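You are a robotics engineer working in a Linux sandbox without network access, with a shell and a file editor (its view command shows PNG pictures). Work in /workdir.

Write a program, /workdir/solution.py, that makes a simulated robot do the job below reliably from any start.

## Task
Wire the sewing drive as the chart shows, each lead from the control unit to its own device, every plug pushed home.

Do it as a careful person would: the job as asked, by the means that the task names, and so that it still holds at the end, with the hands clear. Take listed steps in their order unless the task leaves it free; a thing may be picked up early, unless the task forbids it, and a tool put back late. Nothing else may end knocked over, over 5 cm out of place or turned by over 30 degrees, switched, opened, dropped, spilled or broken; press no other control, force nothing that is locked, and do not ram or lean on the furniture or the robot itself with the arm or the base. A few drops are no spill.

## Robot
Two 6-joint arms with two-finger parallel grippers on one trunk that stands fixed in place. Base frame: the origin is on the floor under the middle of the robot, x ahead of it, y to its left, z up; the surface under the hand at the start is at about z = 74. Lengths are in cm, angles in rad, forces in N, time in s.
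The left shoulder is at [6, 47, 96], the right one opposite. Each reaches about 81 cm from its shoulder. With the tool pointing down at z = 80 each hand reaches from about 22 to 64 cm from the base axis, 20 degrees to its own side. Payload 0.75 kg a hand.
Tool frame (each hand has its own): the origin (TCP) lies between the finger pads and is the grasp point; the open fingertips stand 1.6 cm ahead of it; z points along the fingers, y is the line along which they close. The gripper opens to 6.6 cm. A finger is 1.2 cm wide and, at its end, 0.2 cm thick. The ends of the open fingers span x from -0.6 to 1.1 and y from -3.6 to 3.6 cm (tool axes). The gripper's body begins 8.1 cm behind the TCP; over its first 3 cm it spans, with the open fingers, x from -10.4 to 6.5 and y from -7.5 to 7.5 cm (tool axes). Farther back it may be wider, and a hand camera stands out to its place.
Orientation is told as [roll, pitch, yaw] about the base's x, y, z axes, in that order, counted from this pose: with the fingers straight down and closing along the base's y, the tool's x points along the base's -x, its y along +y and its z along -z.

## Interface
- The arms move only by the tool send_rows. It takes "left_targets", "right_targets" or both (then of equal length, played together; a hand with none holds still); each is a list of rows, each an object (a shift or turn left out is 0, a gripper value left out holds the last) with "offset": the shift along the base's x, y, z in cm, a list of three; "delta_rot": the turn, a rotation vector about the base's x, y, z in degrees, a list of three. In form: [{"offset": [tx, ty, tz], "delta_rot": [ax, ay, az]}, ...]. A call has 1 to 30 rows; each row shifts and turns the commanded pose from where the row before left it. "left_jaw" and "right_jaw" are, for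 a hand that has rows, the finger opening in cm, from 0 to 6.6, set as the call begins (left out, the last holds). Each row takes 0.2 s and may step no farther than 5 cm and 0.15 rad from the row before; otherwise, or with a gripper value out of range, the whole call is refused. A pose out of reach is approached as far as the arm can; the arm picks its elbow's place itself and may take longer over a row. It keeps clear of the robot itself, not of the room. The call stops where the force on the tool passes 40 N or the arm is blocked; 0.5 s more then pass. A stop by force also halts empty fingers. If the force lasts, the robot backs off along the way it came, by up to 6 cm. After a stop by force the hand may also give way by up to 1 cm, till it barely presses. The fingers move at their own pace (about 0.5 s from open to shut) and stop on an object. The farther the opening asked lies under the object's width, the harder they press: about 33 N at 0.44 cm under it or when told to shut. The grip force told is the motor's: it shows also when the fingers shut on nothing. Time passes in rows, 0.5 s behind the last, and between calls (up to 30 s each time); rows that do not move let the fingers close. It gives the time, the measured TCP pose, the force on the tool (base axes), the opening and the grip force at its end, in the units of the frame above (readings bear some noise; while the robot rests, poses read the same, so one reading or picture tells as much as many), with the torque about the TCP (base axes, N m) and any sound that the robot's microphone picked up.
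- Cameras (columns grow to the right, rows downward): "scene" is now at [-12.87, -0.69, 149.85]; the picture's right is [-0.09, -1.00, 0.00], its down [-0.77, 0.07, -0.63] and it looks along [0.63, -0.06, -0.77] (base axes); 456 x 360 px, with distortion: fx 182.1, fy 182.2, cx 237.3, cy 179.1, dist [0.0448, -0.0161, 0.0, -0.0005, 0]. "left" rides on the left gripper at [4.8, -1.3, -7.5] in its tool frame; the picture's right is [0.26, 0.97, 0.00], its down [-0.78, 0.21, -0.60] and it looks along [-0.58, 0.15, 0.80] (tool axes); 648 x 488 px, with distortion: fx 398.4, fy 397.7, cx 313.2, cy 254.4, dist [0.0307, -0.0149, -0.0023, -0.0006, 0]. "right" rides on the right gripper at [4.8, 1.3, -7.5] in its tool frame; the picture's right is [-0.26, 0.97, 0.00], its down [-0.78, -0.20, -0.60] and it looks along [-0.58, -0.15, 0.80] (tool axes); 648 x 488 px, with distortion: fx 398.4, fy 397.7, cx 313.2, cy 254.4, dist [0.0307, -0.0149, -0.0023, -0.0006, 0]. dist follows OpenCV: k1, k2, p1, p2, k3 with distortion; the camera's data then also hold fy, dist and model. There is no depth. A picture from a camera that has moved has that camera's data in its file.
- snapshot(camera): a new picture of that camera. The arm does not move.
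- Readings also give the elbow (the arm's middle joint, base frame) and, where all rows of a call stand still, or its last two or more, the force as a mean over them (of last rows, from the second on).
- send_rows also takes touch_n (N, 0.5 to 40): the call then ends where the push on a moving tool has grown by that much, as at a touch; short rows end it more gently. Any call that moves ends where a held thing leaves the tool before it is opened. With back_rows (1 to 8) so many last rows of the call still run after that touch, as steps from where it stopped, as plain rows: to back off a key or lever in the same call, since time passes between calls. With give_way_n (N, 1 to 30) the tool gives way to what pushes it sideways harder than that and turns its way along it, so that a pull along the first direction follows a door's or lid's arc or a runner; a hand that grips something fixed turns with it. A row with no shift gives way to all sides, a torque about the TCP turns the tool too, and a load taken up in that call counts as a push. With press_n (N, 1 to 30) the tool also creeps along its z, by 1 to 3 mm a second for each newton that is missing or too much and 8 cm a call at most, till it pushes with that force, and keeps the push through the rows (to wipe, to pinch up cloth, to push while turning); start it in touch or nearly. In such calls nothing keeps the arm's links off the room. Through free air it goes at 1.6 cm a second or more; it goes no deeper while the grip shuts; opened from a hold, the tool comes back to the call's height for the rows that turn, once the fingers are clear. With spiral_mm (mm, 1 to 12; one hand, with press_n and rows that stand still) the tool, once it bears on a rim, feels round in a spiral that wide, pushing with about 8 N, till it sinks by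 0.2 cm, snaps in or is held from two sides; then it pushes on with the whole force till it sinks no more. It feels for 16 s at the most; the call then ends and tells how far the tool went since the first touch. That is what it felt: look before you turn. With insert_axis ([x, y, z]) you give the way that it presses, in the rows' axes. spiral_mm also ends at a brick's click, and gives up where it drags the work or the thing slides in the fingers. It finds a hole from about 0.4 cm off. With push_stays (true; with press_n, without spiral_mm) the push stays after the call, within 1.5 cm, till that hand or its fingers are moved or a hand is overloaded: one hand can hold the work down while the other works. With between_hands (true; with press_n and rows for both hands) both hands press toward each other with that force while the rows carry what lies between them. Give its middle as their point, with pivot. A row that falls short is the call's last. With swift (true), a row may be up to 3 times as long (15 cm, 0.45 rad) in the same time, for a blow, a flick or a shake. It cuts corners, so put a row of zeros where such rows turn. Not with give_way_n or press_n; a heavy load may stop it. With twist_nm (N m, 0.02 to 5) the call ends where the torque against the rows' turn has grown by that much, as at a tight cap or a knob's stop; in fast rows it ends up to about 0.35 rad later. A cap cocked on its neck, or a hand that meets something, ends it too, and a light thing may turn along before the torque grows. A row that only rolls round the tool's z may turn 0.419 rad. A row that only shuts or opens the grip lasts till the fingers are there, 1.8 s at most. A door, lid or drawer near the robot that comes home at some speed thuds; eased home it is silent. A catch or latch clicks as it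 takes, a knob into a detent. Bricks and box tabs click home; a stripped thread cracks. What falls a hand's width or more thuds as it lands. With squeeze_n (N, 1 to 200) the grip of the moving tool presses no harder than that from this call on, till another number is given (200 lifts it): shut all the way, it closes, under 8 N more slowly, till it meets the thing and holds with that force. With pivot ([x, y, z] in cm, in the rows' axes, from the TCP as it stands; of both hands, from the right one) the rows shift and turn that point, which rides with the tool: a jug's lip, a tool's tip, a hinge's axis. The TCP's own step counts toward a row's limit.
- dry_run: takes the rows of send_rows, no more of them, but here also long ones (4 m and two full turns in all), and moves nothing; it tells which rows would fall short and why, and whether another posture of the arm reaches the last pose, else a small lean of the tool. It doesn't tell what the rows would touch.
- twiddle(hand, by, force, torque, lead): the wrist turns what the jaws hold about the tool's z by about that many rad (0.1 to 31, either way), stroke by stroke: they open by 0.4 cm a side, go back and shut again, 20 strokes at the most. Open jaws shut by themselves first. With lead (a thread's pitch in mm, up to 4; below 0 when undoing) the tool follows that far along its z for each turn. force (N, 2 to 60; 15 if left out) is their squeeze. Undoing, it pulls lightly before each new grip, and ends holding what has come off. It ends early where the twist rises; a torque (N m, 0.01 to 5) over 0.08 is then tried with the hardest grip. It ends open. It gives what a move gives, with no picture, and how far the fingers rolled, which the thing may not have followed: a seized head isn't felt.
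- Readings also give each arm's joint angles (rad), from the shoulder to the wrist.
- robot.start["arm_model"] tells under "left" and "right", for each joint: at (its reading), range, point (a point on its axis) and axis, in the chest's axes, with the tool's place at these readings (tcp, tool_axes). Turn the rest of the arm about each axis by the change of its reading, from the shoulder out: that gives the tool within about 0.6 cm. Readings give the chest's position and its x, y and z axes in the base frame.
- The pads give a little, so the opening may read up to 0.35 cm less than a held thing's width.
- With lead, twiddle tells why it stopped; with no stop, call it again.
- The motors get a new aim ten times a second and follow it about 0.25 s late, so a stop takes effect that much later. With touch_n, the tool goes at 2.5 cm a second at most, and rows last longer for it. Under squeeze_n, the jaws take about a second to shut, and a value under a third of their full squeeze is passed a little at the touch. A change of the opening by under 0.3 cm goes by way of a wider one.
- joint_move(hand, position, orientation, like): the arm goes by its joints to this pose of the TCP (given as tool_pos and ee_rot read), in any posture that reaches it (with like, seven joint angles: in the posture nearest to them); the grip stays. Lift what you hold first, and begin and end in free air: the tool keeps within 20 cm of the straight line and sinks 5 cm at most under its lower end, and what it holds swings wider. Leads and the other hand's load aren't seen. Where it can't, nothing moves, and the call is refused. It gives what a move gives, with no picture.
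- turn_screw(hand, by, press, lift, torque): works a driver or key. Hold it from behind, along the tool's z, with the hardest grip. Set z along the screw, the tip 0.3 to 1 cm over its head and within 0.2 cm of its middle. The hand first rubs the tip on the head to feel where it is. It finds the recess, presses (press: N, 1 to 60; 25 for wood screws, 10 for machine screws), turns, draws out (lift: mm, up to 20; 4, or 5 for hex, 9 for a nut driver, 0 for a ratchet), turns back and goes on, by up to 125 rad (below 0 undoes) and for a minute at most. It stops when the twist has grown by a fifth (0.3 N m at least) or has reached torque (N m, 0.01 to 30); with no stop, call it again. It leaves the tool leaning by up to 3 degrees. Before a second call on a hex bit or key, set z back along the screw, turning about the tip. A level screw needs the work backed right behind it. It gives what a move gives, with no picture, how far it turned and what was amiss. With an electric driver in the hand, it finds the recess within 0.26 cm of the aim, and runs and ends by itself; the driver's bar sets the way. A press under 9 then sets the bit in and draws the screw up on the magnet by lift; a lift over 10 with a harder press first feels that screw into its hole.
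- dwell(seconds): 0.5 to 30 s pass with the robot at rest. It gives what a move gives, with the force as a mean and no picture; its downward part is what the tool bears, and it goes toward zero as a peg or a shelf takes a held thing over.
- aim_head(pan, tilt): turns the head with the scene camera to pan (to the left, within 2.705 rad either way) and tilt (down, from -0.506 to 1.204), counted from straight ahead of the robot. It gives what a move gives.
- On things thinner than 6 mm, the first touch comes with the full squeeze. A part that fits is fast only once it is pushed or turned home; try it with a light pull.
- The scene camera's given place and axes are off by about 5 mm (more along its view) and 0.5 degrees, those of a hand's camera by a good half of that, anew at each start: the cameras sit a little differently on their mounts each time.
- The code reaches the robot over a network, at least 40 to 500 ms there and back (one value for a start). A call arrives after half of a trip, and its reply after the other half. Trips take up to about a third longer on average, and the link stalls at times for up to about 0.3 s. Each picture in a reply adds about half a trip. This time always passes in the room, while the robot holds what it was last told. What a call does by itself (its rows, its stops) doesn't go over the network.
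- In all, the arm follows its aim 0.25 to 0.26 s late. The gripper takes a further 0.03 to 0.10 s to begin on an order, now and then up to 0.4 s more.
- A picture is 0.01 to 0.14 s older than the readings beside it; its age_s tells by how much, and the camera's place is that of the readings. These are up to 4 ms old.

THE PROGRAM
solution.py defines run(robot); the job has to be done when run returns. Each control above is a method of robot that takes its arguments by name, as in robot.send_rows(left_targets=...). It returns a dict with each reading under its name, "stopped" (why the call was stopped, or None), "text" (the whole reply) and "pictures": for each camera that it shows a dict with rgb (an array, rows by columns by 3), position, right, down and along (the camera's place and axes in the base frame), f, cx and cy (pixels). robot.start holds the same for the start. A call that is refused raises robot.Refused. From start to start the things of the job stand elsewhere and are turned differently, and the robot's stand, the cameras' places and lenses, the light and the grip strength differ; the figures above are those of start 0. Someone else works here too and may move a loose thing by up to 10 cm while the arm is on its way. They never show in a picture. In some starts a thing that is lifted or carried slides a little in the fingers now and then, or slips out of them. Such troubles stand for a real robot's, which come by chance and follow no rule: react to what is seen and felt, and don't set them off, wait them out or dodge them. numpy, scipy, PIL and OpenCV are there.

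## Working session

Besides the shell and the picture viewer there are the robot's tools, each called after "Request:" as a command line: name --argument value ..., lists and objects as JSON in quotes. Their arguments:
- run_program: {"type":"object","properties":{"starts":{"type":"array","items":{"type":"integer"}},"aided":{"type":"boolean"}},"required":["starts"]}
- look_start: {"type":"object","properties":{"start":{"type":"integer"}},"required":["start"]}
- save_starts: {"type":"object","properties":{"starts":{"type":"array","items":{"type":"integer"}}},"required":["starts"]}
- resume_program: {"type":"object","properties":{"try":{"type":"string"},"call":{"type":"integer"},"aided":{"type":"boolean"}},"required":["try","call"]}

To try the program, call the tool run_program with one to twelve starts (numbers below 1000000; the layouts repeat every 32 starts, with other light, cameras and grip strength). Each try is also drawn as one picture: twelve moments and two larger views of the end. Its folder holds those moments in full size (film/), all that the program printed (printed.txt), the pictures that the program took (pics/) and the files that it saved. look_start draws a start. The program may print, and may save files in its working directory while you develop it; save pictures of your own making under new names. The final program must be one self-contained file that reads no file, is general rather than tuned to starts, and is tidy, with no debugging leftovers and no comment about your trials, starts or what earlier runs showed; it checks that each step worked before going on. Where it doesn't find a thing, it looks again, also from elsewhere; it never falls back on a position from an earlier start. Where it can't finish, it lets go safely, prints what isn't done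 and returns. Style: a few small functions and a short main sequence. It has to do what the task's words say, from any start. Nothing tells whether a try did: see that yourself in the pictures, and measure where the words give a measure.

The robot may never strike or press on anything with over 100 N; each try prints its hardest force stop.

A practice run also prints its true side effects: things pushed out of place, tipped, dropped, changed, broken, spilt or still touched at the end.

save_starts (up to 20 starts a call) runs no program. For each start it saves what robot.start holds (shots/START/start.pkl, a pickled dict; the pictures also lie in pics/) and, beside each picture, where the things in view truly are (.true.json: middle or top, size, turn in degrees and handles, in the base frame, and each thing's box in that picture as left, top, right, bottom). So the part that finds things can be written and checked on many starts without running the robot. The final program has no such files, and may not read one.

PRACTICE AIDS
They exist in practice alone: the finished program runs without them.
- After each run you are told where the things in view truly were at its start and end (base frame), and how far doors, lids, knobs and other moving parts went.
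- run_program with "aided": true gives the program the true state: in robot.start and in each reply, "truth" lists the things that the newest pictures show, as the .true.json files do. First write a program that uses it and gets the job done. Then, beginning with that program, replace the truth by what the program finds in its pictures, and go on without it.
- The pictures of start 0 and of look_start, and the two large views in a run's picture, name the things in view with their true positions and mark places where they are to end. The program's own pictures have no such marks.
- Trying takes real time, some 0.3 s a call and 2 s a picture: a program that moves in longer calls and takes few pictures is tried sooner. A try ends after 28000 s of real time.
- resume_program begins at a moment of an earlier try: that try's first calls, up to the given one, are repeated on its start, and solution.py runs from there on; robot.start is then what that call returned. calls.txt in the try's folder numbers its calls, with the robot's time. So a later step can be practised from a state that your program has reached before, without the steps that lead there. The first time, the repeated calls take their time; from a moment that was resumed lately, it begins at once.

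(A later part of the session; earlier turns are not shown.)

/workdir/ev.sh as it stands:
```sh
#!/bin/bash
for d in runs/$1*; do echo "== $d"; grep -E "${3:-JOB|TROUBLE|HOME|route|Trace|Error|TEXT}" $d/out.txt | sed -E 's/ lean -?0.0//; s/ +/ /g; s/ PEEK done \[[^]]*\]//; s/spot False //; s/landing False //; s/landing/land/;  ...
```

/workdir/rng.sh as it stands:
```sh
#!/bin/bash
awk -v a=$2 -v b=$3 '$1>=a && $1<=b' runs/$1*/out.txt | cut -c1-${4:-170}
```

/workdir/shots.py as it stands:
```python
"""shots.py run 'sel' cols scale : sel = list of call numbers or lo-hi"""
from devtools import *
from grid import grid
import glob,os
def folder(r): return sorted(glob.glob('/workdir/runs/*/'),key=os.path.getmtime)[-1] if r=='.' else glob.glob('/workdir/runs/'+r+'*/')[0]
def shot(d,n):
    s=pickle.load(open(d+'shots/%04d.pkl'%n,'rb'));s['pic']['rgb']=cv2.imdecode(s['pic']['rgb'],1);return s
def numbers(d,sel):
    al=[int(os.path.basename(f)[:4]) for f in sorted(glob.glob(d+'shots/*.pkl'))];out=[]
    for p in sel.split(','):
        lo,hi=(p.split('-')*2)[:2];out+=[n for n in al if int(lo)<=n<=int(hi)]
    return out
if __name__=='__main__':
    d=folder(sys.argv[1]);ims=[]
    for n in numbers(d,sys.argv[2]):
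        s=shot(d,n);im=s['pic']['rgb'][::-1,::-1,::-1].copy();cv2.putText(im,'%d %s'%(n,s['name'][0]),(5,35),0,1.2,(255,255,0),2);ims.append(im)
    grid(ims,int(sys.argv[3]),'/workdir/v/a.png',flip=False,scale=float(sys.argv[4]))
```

```bash
cd /workdir && ./ev.sh 022_start8 170 | head -90; cat devrun.py
```

```text
== runs/022_start8
39 JOB left blue cost 35.2 grasp 18.0 -0.10 pitch 35 from (-6.4 12.0 y -90) land (-17.0 26.0 y 107) to 0.00
79 HOME blue 0.00 b(-1.4 0.0 3.2 y0 t91) b(-14.2 29.6 0.7 y94 t90)
87 JOB left blue cost 11.0 grasp 0.3 -0.10 pitch 20 back from (-14.2 29.4 y 90) spot (-18.0 -11.1 y 150) to None
104 JOB right blue cost 7.5 grasp 7.1 -0.55 pitch 20 from (-16.3 -11.8 y 100) to -20.00
119 JOB left blue cost 18.2 grasp 0.3 -0.10 pitch 35 from (-1.5 0.0 3.2 yaw 0) land (-10.0 20.0 y 92) to 0.00
119 route 18 0.18
136 TEXT heard: pop
173 HOME blue 0.00 b(-1.5 0.0 3.2 y0 t90) b(-6.9 7.7 0.7 y87 t90)
179 JOB left blue cost 10.6 grasp 0.1 -0.10 pitch 20 from (-6.9 7.8 y -90) spot (-13.5 4.9 y 59) to None
193 JOB left blue cost 12.3 grasp 0.1 -0.10 pitch 20 back from (-10.8 3.9 y 119) spot (-18.0 -11.1 y 150) to None
208 JOB right blue cost 12.3 grasp 11.7 -0.55 pitch 0 crossed from (-16.8 -8.7 y 140) to -20.00
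228 JOB left blue cost 19.6 grasp 0.3 -0.10 pitch 35 from (-1.5 0.0 3.2 yaw 0) land (-17.0 32.0 y 104) to 0.00
228 route 18 0.18
245 TEXT heard: pop
284 HOME blue 0.00 b(-1.5 0.0 3.2 y-1 t91) b(-15.8 25.5 1.1 y176 t90)
289 JOB left blue cost 10.4 grasp 0.5 -0.10 pitch 20 back from (-15.9 25.7 y 0) spot (-16.5 -11.1 y 150) to None
299 TEXT stopped in row 11 (left hand): the held thing left the tool
299 TROUBLE short: stopped in row 11 (left hand): the held thing left the tool
308 JOB left blue cost 21.2 grasp 0.3 -0.10 pitch 35 from (-1.5 0.0 3.2 yaw 0) land (-10.0 20.0 y 92) to 0.00
308 route 18 0.18
326 TEXT heard: pop
363 HOME blue 0.00 b(-1.4 -0.1 3.2 y1 t89) b(-10.8 15.1 1.0 y120 t90)
367 JOB left blue cost 10.9 grasp 1.9 -0.10 pitch 20 from (-10.9 15.3 y -60) spot (-13.5 -11.1 y -59) to None
382 JOB right blue cost 3.5 grasp 3.5 -0.10 pitch 10 from (-13.6 -10.3 y -109) to -20.00
398 JOB right blue cost 3.7 grasp 3.7 -0.95 pitch 10 crossed from (-16.3 -11.4 y 119) to -20.00
401 TROUBLE the blue plug is no longer where it was seen
407 JOB right blue cost 6.1 grasp 5.7 -0.55 pitch 20 crossed from (-16.3 -11.4 y 119) to -20.00
409 TROUBLE the blue plug is no longer where it was seen
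415 JOB left blue cost 20.9 grasp 0.3 -0.10 pitch 35 from (-1.5 0.0 3.2 yaw 0) land (-21.0 22.0 y 89) to 0.00
416 route 18 0.18
417 TEXT stopped in row 24 (left hand): the force on the tool passed its limit at 46 N (the readings are from after the stop)
417 TROUBLE short: stopped in row 24 (left hand): the force on the tool passed its limit at 46 N (the readings are from after the stop)
427 JOB left blue cost 4.4 grasp 2.7 -0.55 pitch 40 from (-1.5 -0.0 3.2 yaw 0) to 0.00
445 TEXT stopped in row 1 (left hand): the arm was blocked
453 HOME blue 0.00 b(-1.4 0.0 3.1 y-1 t92) b(-16.4 -11.2 1.2 y-61 t90)
455 JOB right blue cost 9.9 grasp 8.8 -0.10 pitch 28 crossed from (-16.3 -11.4 y 119) to -20.00
458 TROUBLE the blue plug is no longer where it was seen
464 JOB left blue cost 23.1 grasp 2.7 -0.55 pitch 40 from (-1.5 0.0 3.2 yaw 0) land (-21.0 22.0 y 89) to 0.00
482 TEXT heard: pop
519 HOME blue 0.00 b(-1.4 0.0 3.2 y0 t91) b(-22.1 17.3 1.0 y-152 t90)
523 JOB left blue cost 24.9 grasp 2.7 -0.55 pitch 40 from (-1.5 0.0 3.2 yaw 0) land (-17.0 32.0 y 104) to 0.00
541 TEXT heard: pop
576 HOME blue 0.00 b(-1.4 0.0 3.1 y0 t92) b(-15.0 26.2 1.0 y-150 t90)
581 JOB left blue cost 25.8 grasp 2.7 -0.55 pitch 40 from (-1.5 0.0 3.2 yaw 0) land (-10.0 30.0 y 63) to 0.00
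600 TEXT heard: pop
633 HOME blue 0.00 b(-1.4 0.0 3.2 y0 t90) b(-18.6 17.1 1.3 y-103 t80)
640 JOB left blue cost 26.1 grasp 2.7 -0.55 pitch 40 from (-1.5 0.0 3.2 yaw 0) land (-21.0 22.0 y 89) to 0.00
658 TEXT heard: pop
715 HOME blue 0.00 b(-1.4 0.0 3.2 y1 t90) b(-17.7 16.3 1.2 y177 t90)
720 JOB left blue cost 9.1 grasp 0.3 -0.10 pitch 35 back from (-17.7 16.4 y 0) spot (-15.0 -9.1 y 180) to None
736 TEXT heard: thud
743 JOB left blue cost 26.5 grasp 2.7 -0.55 pitch 40 from (-1.5 0.0 3.2 yaw 0) land (-10.0 20.0 y 92) to 0.00
763 TEXT heard: pop
802 HOME blue 0.00 b(-1.4 0.0 3.2 y1 t91)
807 JOB left blue cost 9.9 grasp 0.5 -0.10 pitch 20 back from (-6.3 15.2 y 119) spot (-16.5 -11.1 y 150) to None
823 JOB right blue cost 11.5 grasp 10.9 -0.55 pitch 0 crossed from (-17.4 -11.5 y 119) to -20.00
838 JOB left blue cost 28.5 grasp 2.7 -0.55 pitch 40 from (-1.5 0.0 3.2 yaw 0) land (-19.0 32.0 y 107) to 0.00
856 TEXT heard: pop
893 HOME blue 0.00 b(-1.4 0.0 3.2 y0 t90) b(-14.4 24.4 0.7 y177 t90)
898 JOB left blue cost 12.5 grasp 2.9 0.35 pitch 40 from (-14.5 24.5 y 0) spot (-18.0 -19.1 y -59) to None
917 JOB left blue cost 29.3 grasp 2.7 -0.55 pitch 40 from (-1.5 0.0 3.2 yaw 0) land (-21.0 22.0 y 89) to 0.00
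935 TEXT heard: pop
975 HOME blue 0.00 b(-1.5 0.0 3.2 y0 t90) b(-22.7 21.1 0.7 y-134 t90)
980 JOB left blue cost 10.0 grasp 0.4 0.35 pitch 20 from (-22.8 21.0 y 50) spot (-13.5 -9.1 y -59) to None
997 JOB right blue cost 0.6 grasp 0.6 -0.10 pitch 10 from (-13.9 -10.3 y -19) to -20.00
1033 HOME blue -20.00 b(-1.5 0.0 3.2 y0 t90) b(-1.4 -20.0 3.3 y0 t88)
1035 JOB right red cost 15.5 grasp 6.1 -0.10 pitch 20 from (-9.7 -11.2 y 59) spot (-13.5 -1.1 y 0) land (-17.0 -28.0 y -97) to None
1077 JOB left red cost 4.6 grasp 3.7 -0.10 pitch 40 from (-16.9 -14.8 y -90) land (-17.0 24.0 y 83) to 4.20
1120 HOME red 4.20 r(-17.7 7.5 0.9 y-77 t90) r(-1.6 4.2 3.2 y179 t91)
1122 JOB left red cost 5.2 grasp 5.2 -0.10 pitch 10 crossed from (-17.7 7.5 y 100) to 22.50
1139 JOB left red cost 2.3 grasp 2.3 -0.10 pitch 10 crossed from (-10.8 6.9 y -19) to 22.50
1141 TROUBLE the red plug is no longer where it was seen
1147 JOB left red cost 4.7 grasp 3.4 -0.10 pitch 35 from (-1.5 4.2 3.2 yaw 0) land (-17.0 34.0 y 105) to 4.20
1147 route 18 0.18
1163 TEXT heard: pop
1198 HOME red 4.20 r(-12.6 26.8 1.0 y-158 t90) r(-1.7 4.2 3.2 y179 t90)
1202 JOB left red cost 3.2 grasp 0.3 -0.10 pitch 35 from (-1.5 4.2 3.2 yaw 0) land (-10.0 26.0 y 92) to 4.20
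1202 route 18 0.18
1217 TEXT heard: pop
1255 HOME red 4.20 r(-7.4 16.1 1.0 y162 t90) r(-1.7 4.2 3.1 y-180 t91)
1259 JOB left red cost 4.0 grasp 0.1 -0.10 pitch 20 from (-1.5 4.2 3.2 yaw 0) land (-14.5 2.0 y -105) to 22.50
1259 route 18 0.01
1273 TEXT heard: pop
1308 HOME red 22.50 r(-13.0 9.2 1.0 y-39 t90) r(-1.7 22.5 3.1 y-180 t92)
1310 JOB left red cost 3.6 grasp 0.3 -0.10 pitch 10 from (-1.5 22.5 3.2 yaw 0) land (-19.0 48.0 y 82) to 22.50
1324 TEXT heard: pop
1358 HOME red 22.50 r(-20.4 41.0 1.0 y136 t90) r(-1.6 22.5 3.2 y-180 t90)
1362 JOB left red cost 1.9 grasp 1.3 -0.10 pitch 28 from (-20.2 41.0 y -50) to 4.20
1378 JOB left red cost 2.7 grasp 2.1 -0.10 pitch 28 from (-19.6 45.9 y 29) to 4.20
"""dev wrapper: logging, shots, checkpoints"""
from devtools import *
import devtools,os,traceback,gzip
ORIG={0:(48,-7),1:(48,3),2:(53,3),4:(53,8)}
def make(robot,n=0):
    L=load_lib();robot=Spy(robot,n);t0=time.time();st={'o':None,'arm':None}
    L.note=lambda *a: log(robot.n,*[('%.2f'%x if isinstance(x,(float,np.floating)) else x) for x in a])
    L.brief=lambda T:'(%.1f %.1f %.1f yaw %d)'%(*T[:3,3],np.degrees(np.arctan2(T[1,0],T[0,0])))
    def origin():
        for t in robot.truth or []:
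            if t['name']=='wiring chart': st['o']=(np.array(t['centre']),np.radians(t['yaw']+90))
        if st['o'] is None: return None
        c,y=st['o'];return L.pose(c*[1,1,0]+74*L.Z,L.turn(y*L.Z))@L.pose((-17.4,4.5,0))
    def truth_gap(p):
        B=origin()
        if B is None: return ''
        tip={'yellow':3,'green':3,'white':.95,'red':.9,'blue':1.3}[p.colour]
        c=[L.inverse(B)@L.pose(t['centre'],L.turn(np.radians(t['yaw']+90)*L.Z)@L.turn(np.radians(t['tilt']-90)*L.Y))@L.pose(((1-tip)/2,0,0)) for t in robot.truth if t['name']==p.colour+' plug']
        if not c: return 'no truth'
        T=min(c,key=lambda T:L.apart(T,p.pose));D=L.inverse(T)@p.pose
        return 'vs truth %s pitch %.1f yaw %.1f'%(D[:3,3],-np.degrees(D[2,0]),np.degrees(D[1,0]))
    L.truth_gap=truth_gap
    def peek(tag,e):
        r=robot.snapshot(camera='scene');B=origin();os.makedirs('peeks',exist_ok=True)
        cv2.imwrite('peeks/%04d_%s.png'%(robot.n,tag),r['pictures']['scene']['rgb'][...,::-1])
        if B is None: return tag
        out=[]
        for t in robot.truth or []:
            if t['name'].endswith('plug'):
                c=L.apply(L.inverse(B),t['centre'])
                if e is None or t['name'][:-5]==e.colour or (c[2]>1.6 and not (abs(c[2]-3.2)<.3 and c[0]>-2.7)): out.append('%s(%.1f %.1f %.1f y%d t%d)'%(t['name'][0],*c,L.wrap(np.radians(t['yaw']+90))*57.3,t['tilt']))
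        return 'PEEK %s %s %s'%(tag,e and e.arm.force.round(),' '.join(out))
    L.peek=peek
    look=L.Arm.look;os.makedirs('shots',exist_ok=True)
    def look2(a,*k,**kw):
        c0=a.camera_model(a.q)[0];v=look(a,*k,**kw);origin()
        log(robot.n,'   look',a.name,v.located,L.brief(a.tool()),'jump',(L.gap(v.camera,c0)*[1,1,1,57,57,57]),'rt %d'%(time.time()-t0))
        pickle.dump(dict(n=robot.n,name=a.name,pic={**robot.pic,'rgb':cv2.imencode('.png',robot.pic['rgb'])[1]},camera=v.camera,mount=a.mount(),tool=a.tool(),opening=a.opening,truth=robot.truth,q=a.q,wood=a.wood,bench=origin()),open('shots/%04d.pkl'%robot.n,'wb'))
        return v
    L.Arm.look=look2
    choose=L.Workplace.choose_job
    def choose2(p):
        pickle.dump(p,gzip.open('ck_%d.pkl'%robot.n,'wb',1));log(robot.n,'CHECKPOINT cpu %d'%time.process_time())
        j=choose(p);log(robot.n,'   plugs',[(q.colour[0],L.brief(q.pose),round(float(q.score),2)) for q in p.table.plugs]);return j
    L.Workplace.choose_job=choose2
    return L,robot
def run(robot):
    L,robot=make(robot)
    try: L.run(robot)
    except Exception: log(traceback.format_exc());raise
def resume(robot,run_,n):
    L,robot=make(robot,n)
    p=pickle.load(gzip.open('/workdir/runs/%s/ck_%d.pkl'%(run_,n),'rb'))
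    for a in p.arms: a.robot=robot
    return L,robot,p
```

```bash
cd /workdir && ./rng.sh 022_start2 325 375 190 | grep -v "plugs \[" | head -50; grep -h "JOB" runs/02[0-2]*/out.txt | grep -c -- "-2.35"; grep -h -A12 -E "JOB.* -2.35" runs/0[12]*/out.txt | grep -E "JOB|width|TROUBLE|put down" | cut -c1-170 | head -30
```

```text
326    look left True (-8.0 14.4 11.4 yaw -178) jump [-0.   -0.    0.03  0.02 -0.02  0.08] rt 866
328    look left False (-19.9 10.0 12.8 yaw -145) jump [-0.01 -0.04 -0.01  0.07 -0.02  0.33] rt 870
328 JOB left red cost 18.6 grasp 17.4 -0.10 pitch 10  lean 0.0   from (-12.1 8.7 0.7 yaw -109) spot False landing (-17.0 2.0 0.7 yaw -111) to 22.50
331    look left False (-12.2 9.5 4.4 yaw 70) jump [-0.    0.05 -0.    0.08 -0.09  0.02] rt 881
331 propped 0.51 0.58
331 hover fit 0.51 [-0.05 -0.17  0.03  0.23 -0.6  -1.78] vs truth [ 0.35 -0.01 -0.47] pitch 0.4 yaw -0.8
331       ends 1.00 0.44 1.00
335 down [-0.06  0.19 -0.04  0.4   0.29  0.18]
336 width 2.03
336 hoist ['(-11.8 9.2 52.6 yaw -111) pitch 95', '(-20.5 -7.0 52.6 yaw -111) pitch 95', '(-9.9 20.3 28.9 yaw 68) pitch 20'] [0.43 0.32 0.66]
338 PEEK up [ 2. -1. -6.] r(-11.3 8.4 52.6 y-167 t174)
341 PEEK on [10. -5.  2.] r(-10.3 20.3 29.1 y-129 t101) r(-24.2 2.3 0.7 y51 t90)
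344    look left False (-7.9 22.4 7.6 yaw 179) jump [ 0.02  0.02 -0.02 -0.06 -0.01  0.01] rt 937
344 hold fit False 0.32 [-0.32 -0.02 -0.26 -0.1   0.02  0.16] vs truth [ 0.03  0.07 -0.86] pitch -2.1 yaw 1.1 1.99
347    look left True (-4.6 22.5 4.5 yaw 179) jump [ 0.03 -0.    0.01 -0.07 -0.07  0.03] rt 946
347 hold fit True 0.40 [ 0.06  0.01  0.19 -0.21 10.67 -0.01] vs truth [ 0.05  0.05 -0.66] pitch 10.7 yaw -1.1 1.98
354 at rim [-0.03  0.04 -0.04  0.09  0.06  0.06] room 0.30 [-9.5  5.5  1.8]
355   push 2.00 [-0.8  -0.03  0.06 -0.06  0.08 -0.02] [-13.4   7.3   4.3] None False
356   push 2.00 [-0.8  -0.12 -0.06 -0.16  0.51  0.18] [-18.1   8.3   4.8] None False
357   push 4.37 [-0.8  -0.12 -0.09 -0.02  0.6  -0.17] [-13.5   4.1   3. ] None False
358   push 6.87 [-0.77 -0.15 -0.07 -0.01  0.44 -0.04] [-19.2   7.5   2. ] None False
359   push 8.50 [-0.42 -0.11  0.11 -0.13 -0.04 -0.33] [-13.5   2.5   1. ] None False
360   push 5.50 [-0.42 -0.15  0.1  -0.14  0.25 -0.37] [-21.5   8.5   4.3] None False
361   push 8.00 [-0.42 -0.15  0.08 -0.13  0.25 -0.37] [-17.1   3.2   4.3] None False
362   push 10.49 [-0.41 -0.17  0.08 -0.13  0.19 -0.37] [-21.4   4.4   4.5] None False
363   push 12.69 [-0.39 -0.17  0.05 -0.02  0.07 -0.42] [-22.7   2.1   5.4] None False
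364   push 14.85 [-0.38 -0.19  0.05  0.01  0.17 -0.7 ] [-31.5   6.7   5.5] None False
365    TEXT stopped in row 1 (left hand): the force on the tool passed its limit at 40 N (the readings are from after the stop); the commanded pose is now the measured one
365   push 17.15 [-0.43 -0.31 -0.06  0.13  0.29 -0.67] [-0.7 -0.7 -1.2] stopped False
366    TEXT stopped in row 2 (left hand): the force on the tool passed its limit at 40 N (the readings are from after the stop); the commanded pose is now the measured one
366   push 14.15 [-0.42 -0.37 -0.05  0.64  0.34  0.01] [-0.6 -0.2  0.5] stopped False
368    look left True (-2.2 22.1 4.4 yaw 179) jump [ 0.    0.02 -0.   -0.07 -0.08  0.07] rt 977
368 hold fit True 0.44 [ 0.63 -0.    0.48 -0.15 -7.91  0.12] vs truth [ 0.24  1.22 -0.35] pitch -9.2 yaw 56.0 1.32
369   pull 2.00 [-0.08 -0.66  0.78  0.32 -4.87  0.08] [-6.2  3.8 -1.5] None False
370 TROUBLE the red plug does not come out of its socket
375    look left True (-2.6 21.4 9.8 yaw -178) jump [-0.04 -0.01  0.02  0.02 -0.05  0.1 ] rt 989
375 home fit red 22.50 0.00 [-0.  0.  0.  0.  0.  0.] vs truth [-2.91  0.06  2.2 ] pitch -0.0 yaw -51.5
5
608 JOB left white cost 24.4 grasp 15.6 -2.35 pitch 20  lean -0.0 crossed  from (-20.5 -3.7 0.8 yaw 50) to (-18.0 -19.9 0.8 yaw -59)
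615 width 0.63
623 JOB right white cost 5.8 grasp 5.4 -0.55 pitch 28  lean 0.0 crossed  from (-17.5 -17.5 0.8 yaw -10) to -39.50
630 width 1.41
782 JOB right white cost 19.4 grasp 10.9 -2.35 pitch -14 back lean 0.0   from (-1.2 -39.4 0.8 yaw 0) spot (-10.5 -21.9 0.8 yaw -90) to None
790 width 0.17
790 TROUBLE the fingers did not close on the white plug alone
797 JOB right white cost 11.3 grasp 10.7 -0.10 pitch 40  lean 0.0   from (-2.4 -39.6 0.8 yaw -10) spot False to -39.50
383 JOB right blue cost 24.4 grasp 12.9 -2.35 pitch 10  lean -0.0 crossed side from (-13.8 -4.5 1.0 yaw 29) spot (-18.0 -2.0 0.7 yaw 119) to None
390 width 0.61
391 put down (-18.0 -2.0 0.7 yaw 119) 0.85
398 JOB right blue cost 0.5 grasp 0.5 -0.10 pitch 10  lean -0.0   from (-14.2 0.6 0.7 yaw 29) spot False to 0.00
921 JOB right blue cost 21.4 grasp 7.8 -2.35 pitch 10  lean 0.0  side from (-11.7 -5.4 1.0 yaw -10) spot (-12.0 2.0 0.7 yaw 90) to None
928 width 0.55
928 put down (-12.0 2.0 0.7 yaw 90) -0.85
934 JOB right blue cost 0.7 grasp 0.6 -0.10 pitch 0  lean 0.0   from (-1.5 -20.0 3.2 yaw 0) spot (-14.5 0.0 0.7 yaw 105) to -20.00
429 JOB right red cost 19.8 grasp 9.3 -2.35 pitch 35  lean -0.0 crossed  from (-21.3 -20.5 0.7 yaw 100) spot (-15.0 -8.1 0.7 yaw -59) landing (-12.0 -40.0 0.7 yaw -55) to
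436 width 0.47
445 put down (-15.0 -8.1 0.7 yaw -59)
488 JOB right red cost 24.3 grasp 9.6 -2.35 pitch 40  lean -0.0 crossed  from (-13.2 -7.5 0.7 yaw 70) spot (-13.5 7.7 0.7 yaw -30) landing (-19.0 -12.0 0.7 yaw -105) to N
495 width 0.64
503 put down (-13.5 7.7 0.7 yaw -30)
```

```bash
cd /workdir && cat mont.py; python mont.py 4 021_start9:400 021_start9:413 021_start9:426 021_start9:537 021_start9:552 021_start9:567 021_start9:644 021_start9:658 022_start8:401 022_start8:409 022_start8:458 022_start8:1141
```

```text
"""mont.py run:n run:n ... -> v/a.png"""
from shots import *
ims=[]
for a in sys.argv[2:]:
    run,n=a.split(':');s=pickle.load(open(folder(run)+'shots/%04d.pkl'%int(n),'rb'))
    im=cv2.imdecode(s['pic']['rgb'],1)[::-1,::-1,::-1].copy();cv2.putText(im,a,(5,25),0,0.8,(255,255,255),2);ims.append(im)
c=int(sys.argv[1])
while len(ims)%c: ims.append(ims[0]*0)
im=np.vstack([np.hstack(ims[i:i+c]) for i in range(0,len(ims),c)])
k=min(1,1500/im.shape[1]);cv2.imwrite('v/a.png',cv2.resize(im,None,fx=k,fy=k,interpolation=cv2.INTER_AREA))
```

View /workdir/v/a.png

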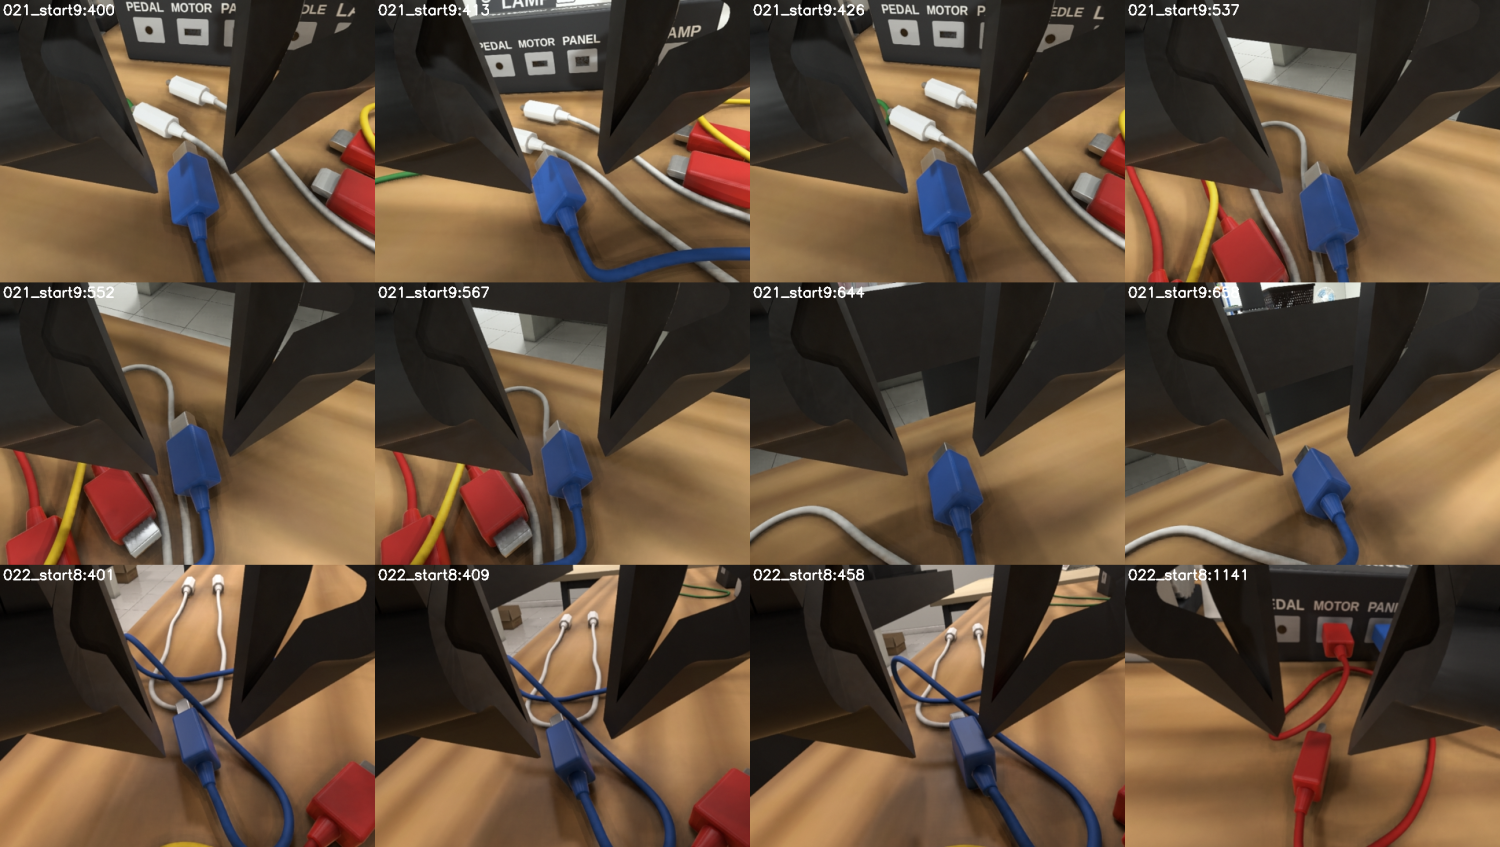

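```bash
cd /workdir && sed -n 1,60p src/c_view.py; cat t34.py | head -30; sed -n '/^def fit_edges/,/^def locate/p' src/c_view.py
```

```text
# ---------------------------------------------------------------- pictures

def slopes_of(image):
    return np.stack([cv2.Sobel(image, -1, 1, 0), cv2.Sobel(image, -1, 0, 1)], -1) / 8


class View:
    """A hand camera's picture with the camera's pose and the part that the fingers hide."""

    def __init__(self, picture, camera, mount, opening, margin=4):
        self.rgb, self.camera, self.mount, self.opening = picture["rgb"], camera, mount, opening
        self.f = picture["f"]
        self.focal = np.array([self.f, picture.get("fy", self.f)])
        self.centre = np.array([picture["cx"], picture["cy"]])
        self.dist = picture.get("dist", np.zeros(5))
        self.hidden = np.zeros(self.rgb.shape[:2], np.float32)
        for side in (1, -1):
            for part in FINGER:
                self.hide(apply(inverse(mount), (part + opening / 2 * Y) * [1, side, 1]), margin)
        grey = cv2.cvtColor(self.rgb, cv2.COLOR_RGB2GRAY).astype(np.float32)
        sharp, level = cv2.GaussianBlur(grey, (0, 0), 0.9), cv2.GaussianBlur(grey, (0, 0), 2.5) + 25
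        self.slopes = np.dstack([slopes_of(sharp), level])

    def pixels(self, seen):
        """Pixels of points given in the camera's frame."""
        flat = np.clip(seen[..., :2] / np.maximum(seen[..., 2:], 0.3), -1.6, 1.6)
        x, y = flat[..., 0], flat[..., 1]
        k1, k2, p1, p2, k3 = self.dist
        r2 = np.minimum(x * x + y * y, 1.5)
        grow = 1 + r2 * (k1 + r2 * (k2 + r2 * k3))
        bent = np.stack([x * grow + 2 * p1 * x * y + p2 * (r2 + 2 * x * x),
                         y * grow + p1 * (r2 + 2 * y * y) + 2 * p2 * x * y], -1)
        return bent * self.focal + self.centre

    def hide(self, corners, margin):
        """Marks as hidden the convex body with these corners (camera frame)."""
        points = np.concatenate([(s * corners[:, None] + (1 - s) * corners).reshape(-1, 3) for s in (0, 0.2, 0.5)])
        points = points[(points[:, 2] > 0.8) & (np.abs(points[:, :2]).max(1) < 1.6 * points[:, 2])]
        if len(points):
            hull = cv2.convexHull(self.pixels(points).round().astype(np.int32))
            cv2.fillConvexPoly(self.hidden, hull, 1)
            cv2.polylines(self.hidden, [hull], True, 1, 2 * margin)

    @staticmethod
    def sample(image, pixels, outside=0):
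        grid = pixels.astype(np.float32).reshape(len(pixels), -1, 2)
        values = cv2.remap(image, grid, None, cv2.INTER_LINEAR, borderValue=(outside,) * 4)
        return values.reshape(pixels.shape[:-1] + image.shape[2:])

    def project(self, points, camera=None):
        """The pixels at which these places of the bench appear, and whether they are in sight."""
        seen = apply(inverse(self.camera if camera is None else camera), points)
        pixels = np.where(seen[..., 2:] > 2, self.pixels(seen), -9)
        return pixels, self.sample(self.hidden, pixels, 1) < 0.01

    def edges_in_picture(self, edges, camera):
        """Each edge point in the camera's frame, its pixel, and the picture's normal there."""
        axes = camera[:3, :3]
        seen = apply(inverse(camera), edges[:, :3])
        at = self.pixels(seen)
from t21 import *
for run in sys.argv[1:]:
    p=load(run);d=folder(run);s=shot(d,numbers(d,'0-30')[0]);out=[]
    for l in p.leads.values(): l.home=set(l.sockets)
    got={}
    p.travel=lambda arm,goal,o: got.update(arm=arm,goal=goal)
    for a in p.arms: a.look=lambda a=a: L.View(s['pic'],got['goal']@a.mount(),a.mount(),6.6)
    for y,l in sorted((y,l) for l in p.leads.values() for y in l.sockets):
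        r=''
        for yaw in (0.0,0.5*np.sign(y+.1),-0.3*np.sign(y+.1)):
            v=p.look_down((-1,y),14,yaw,asides=(0,4))
            r+=' -' if v is None else ' %s%d%s'%(got['arm'].name[0],np.degrees(np.arcsin(got['goal'][0,2]*np.cos(yaw)+got['goal'][1,2]*np.sin(yaw))),'' if v.project(L.apply(L.home_pose(y),l.shape.body))[1].mean()>.9 else '!')
        out.append('%d:%s'%(y,r))
    print(run[-2:],p.arms[0].base()[:2,3].round(),'|'.join(out))
def fit_edges(view, camera, edges_from, slopes, expected, stiffness, gates):
    """Moves the camera's pose till a model's edges lie on the picture's.

    slopes holds the x and y slopes of an image and the level that they are measured against.
    The pose is drawn toward the expected one. Returns the pose, the information that the
    picture gives on it, and how well each edge point was matched.
    """
    for gate in gates:
        edges = edges_from(camera)
        if len(edges) < 8:
            return camera, np.zeros((6, 6)), np.zeros(1)
        seen, at, normal = view.edges_in_picture(edges, camera)
        offsets = np.arange(-2 * gate - 2, 2 * gate + 2.1, 0.5)
        probes = at[:, None] + offsets[:, None] * normal[:, None]
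        gx, gy, level = np.moveaxis(view.sample(slopes, probes), -1, 0)
        across, along = gx * normal[:, :1] + gy * normal[:, 1:], gx * normal[:, 1:] - gy * normal[:, :1]
        strength = np.sqrt(np.clip((across / (level + 1e-3) - 0.006) / 0.04, 0, 1))
        strength *= (np.abs(along) < 0.5 * across) & (view.sample(view.hidden, probes, 1) < 0.5)
        strength = strength[:, 1:-1] * (across[:, 1:-1] >= across[:, :-2]) * (across[:, 1:-1] > across[:, 2:])
        i, j = np.arange(len(at)), (strength * np.exp(-0.5 * (offsets[1:-1] / gate) ** 2)).argmax(1)
        before, top, after = across[i, j], across[i, j + 1], across[i, j + 2]
        off = offsets[j + 1] + 0.25 * np.clip((after - before) / np.maximum(2 * top - before - after, 1e-6), -1, 1)

        axes, depth = camera[:3, :3], seen[:, 2:]
        pull = view.f / depth * np.c_[normal, -(normal * seen[:, :2] / depth).sum(1)] @ axes.T
        J = np.c_[-pull, np.cross(pull, seen @ axes.T)]
        slack = np.hypot(0.4, edges[:, 9] * view.f / depth[:, 0])
        step, astray = np.zeros(6), gap(camera, expected)
        for _ in range(4):
            trust = strength[i, j] / (1 + ((off - J @ step) / np.maximum(gate / 2, slack)) ** 2) ** 2
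            weight = trust / (2 * np.maximum(slack, gate / 3)) ** 2
            information = J.T @ (J * weight[:, None])
            step = np.linalg.solve(information + stiffness, J.T @ (weight * off) - stiffness @ astray)
        camera = nudged(camera, step)
    return camera, information, strength[i, j] * np.exp(-0.5 * ((off - J @ step) / (slack + 0.3)) ** 2)


def behind_boxes(points, eye):
    ray = eye - points + 1e-9
    hidden = np.zeros(points.shape[:-1], bool)
    for b in BOXES:
        near = (np.array([0, b.y - b.half_width - 0.3, 0]) - points) / ray
        far = (np.array([BOX_DEPTH + 0.5, b.y + b.half_width + 0.3, b.height + 0.4]) - points) / ray
        hidden |= np.minimum(near, far).max(-1) < np.maximum(near, far).min(-1)
    return hidden & (points[..., 0] > 1)


def in_view(model, view, camera):
    edges = model[view.project(model[:, :3], camera)[1]]
    return edges[~behind_boxes(edges[:, :3], camera[:3, 3])]


def search_model(model, view, cameras, reach):
    """Tries these camera poses, each swung by up to reach pixels; returns the best matches."""
    gx, gy, level = np.moveaxis(view.slopes, -1, 0)
    strength = np.sqrt(np.clip((np.hypot(gx, gy) / level - 0.008) / 0.05, 0, 1)) * (1 - view.hidden)
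    direction, k, layers = np.arctan2(gy, gx), reach // 4, []
    for angle in np.arange(16) * np.pi / 8:
        layer = cv2.dilate(strength * (np.cos(direction - angle) > 0.93), np.ones((5, 5), np.uint8))
        layer = cv2.GaussianBlur(layer, (0, 0), 2)[::4, ::4]
        layers.append(np.pad(layer - cv2.blur(layer, (15, 15)), k + 1))
    windows = np.lib.stride_tricks.sliding_window_view(np.array(layers), (2 * k + 1, 2 * k + 1), axis=(1, 2))
    found = []
    for camera in cameras:
        edges = model[~behind_boxes(model[:, :3], camera[:3, 3])]
        seen, at, normal = view.edges_in_picture(edges, camera)
        inside = (seen[:, 2] > 2) & (at > 0).all(1) & (at < np.array(view.hidden.shape[::-1]) - 4).all(1)
        if inside.sum() < 20:
            continue
        layer = np.round(np.arctan2(normal[inside, 1], normal[inside, 0]) * 8 / np.pi).astype(int) % 16
        column, row = np.round(at[inside] / 4).astype(int).T + 1
        score = windows[layer, row, column].sum(0)
        middle = np.median(at[inside], axis=0) - view.centre
        swing = 4 * (np.array(np.unravel_index(score.argmax(), score.shape))[::-1] - k)
        rays = unit(np.array([[*(middle + swing), view.f], [*middle, view.f]]))
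        found.append((score.max(), camera @ pose(axes=turn(np.cross(*rays)))))
    return [camera for _, camera in sorted(found, key=lambda f: -f[0])[:5]]


def locate_camera(model, view, spread):
```

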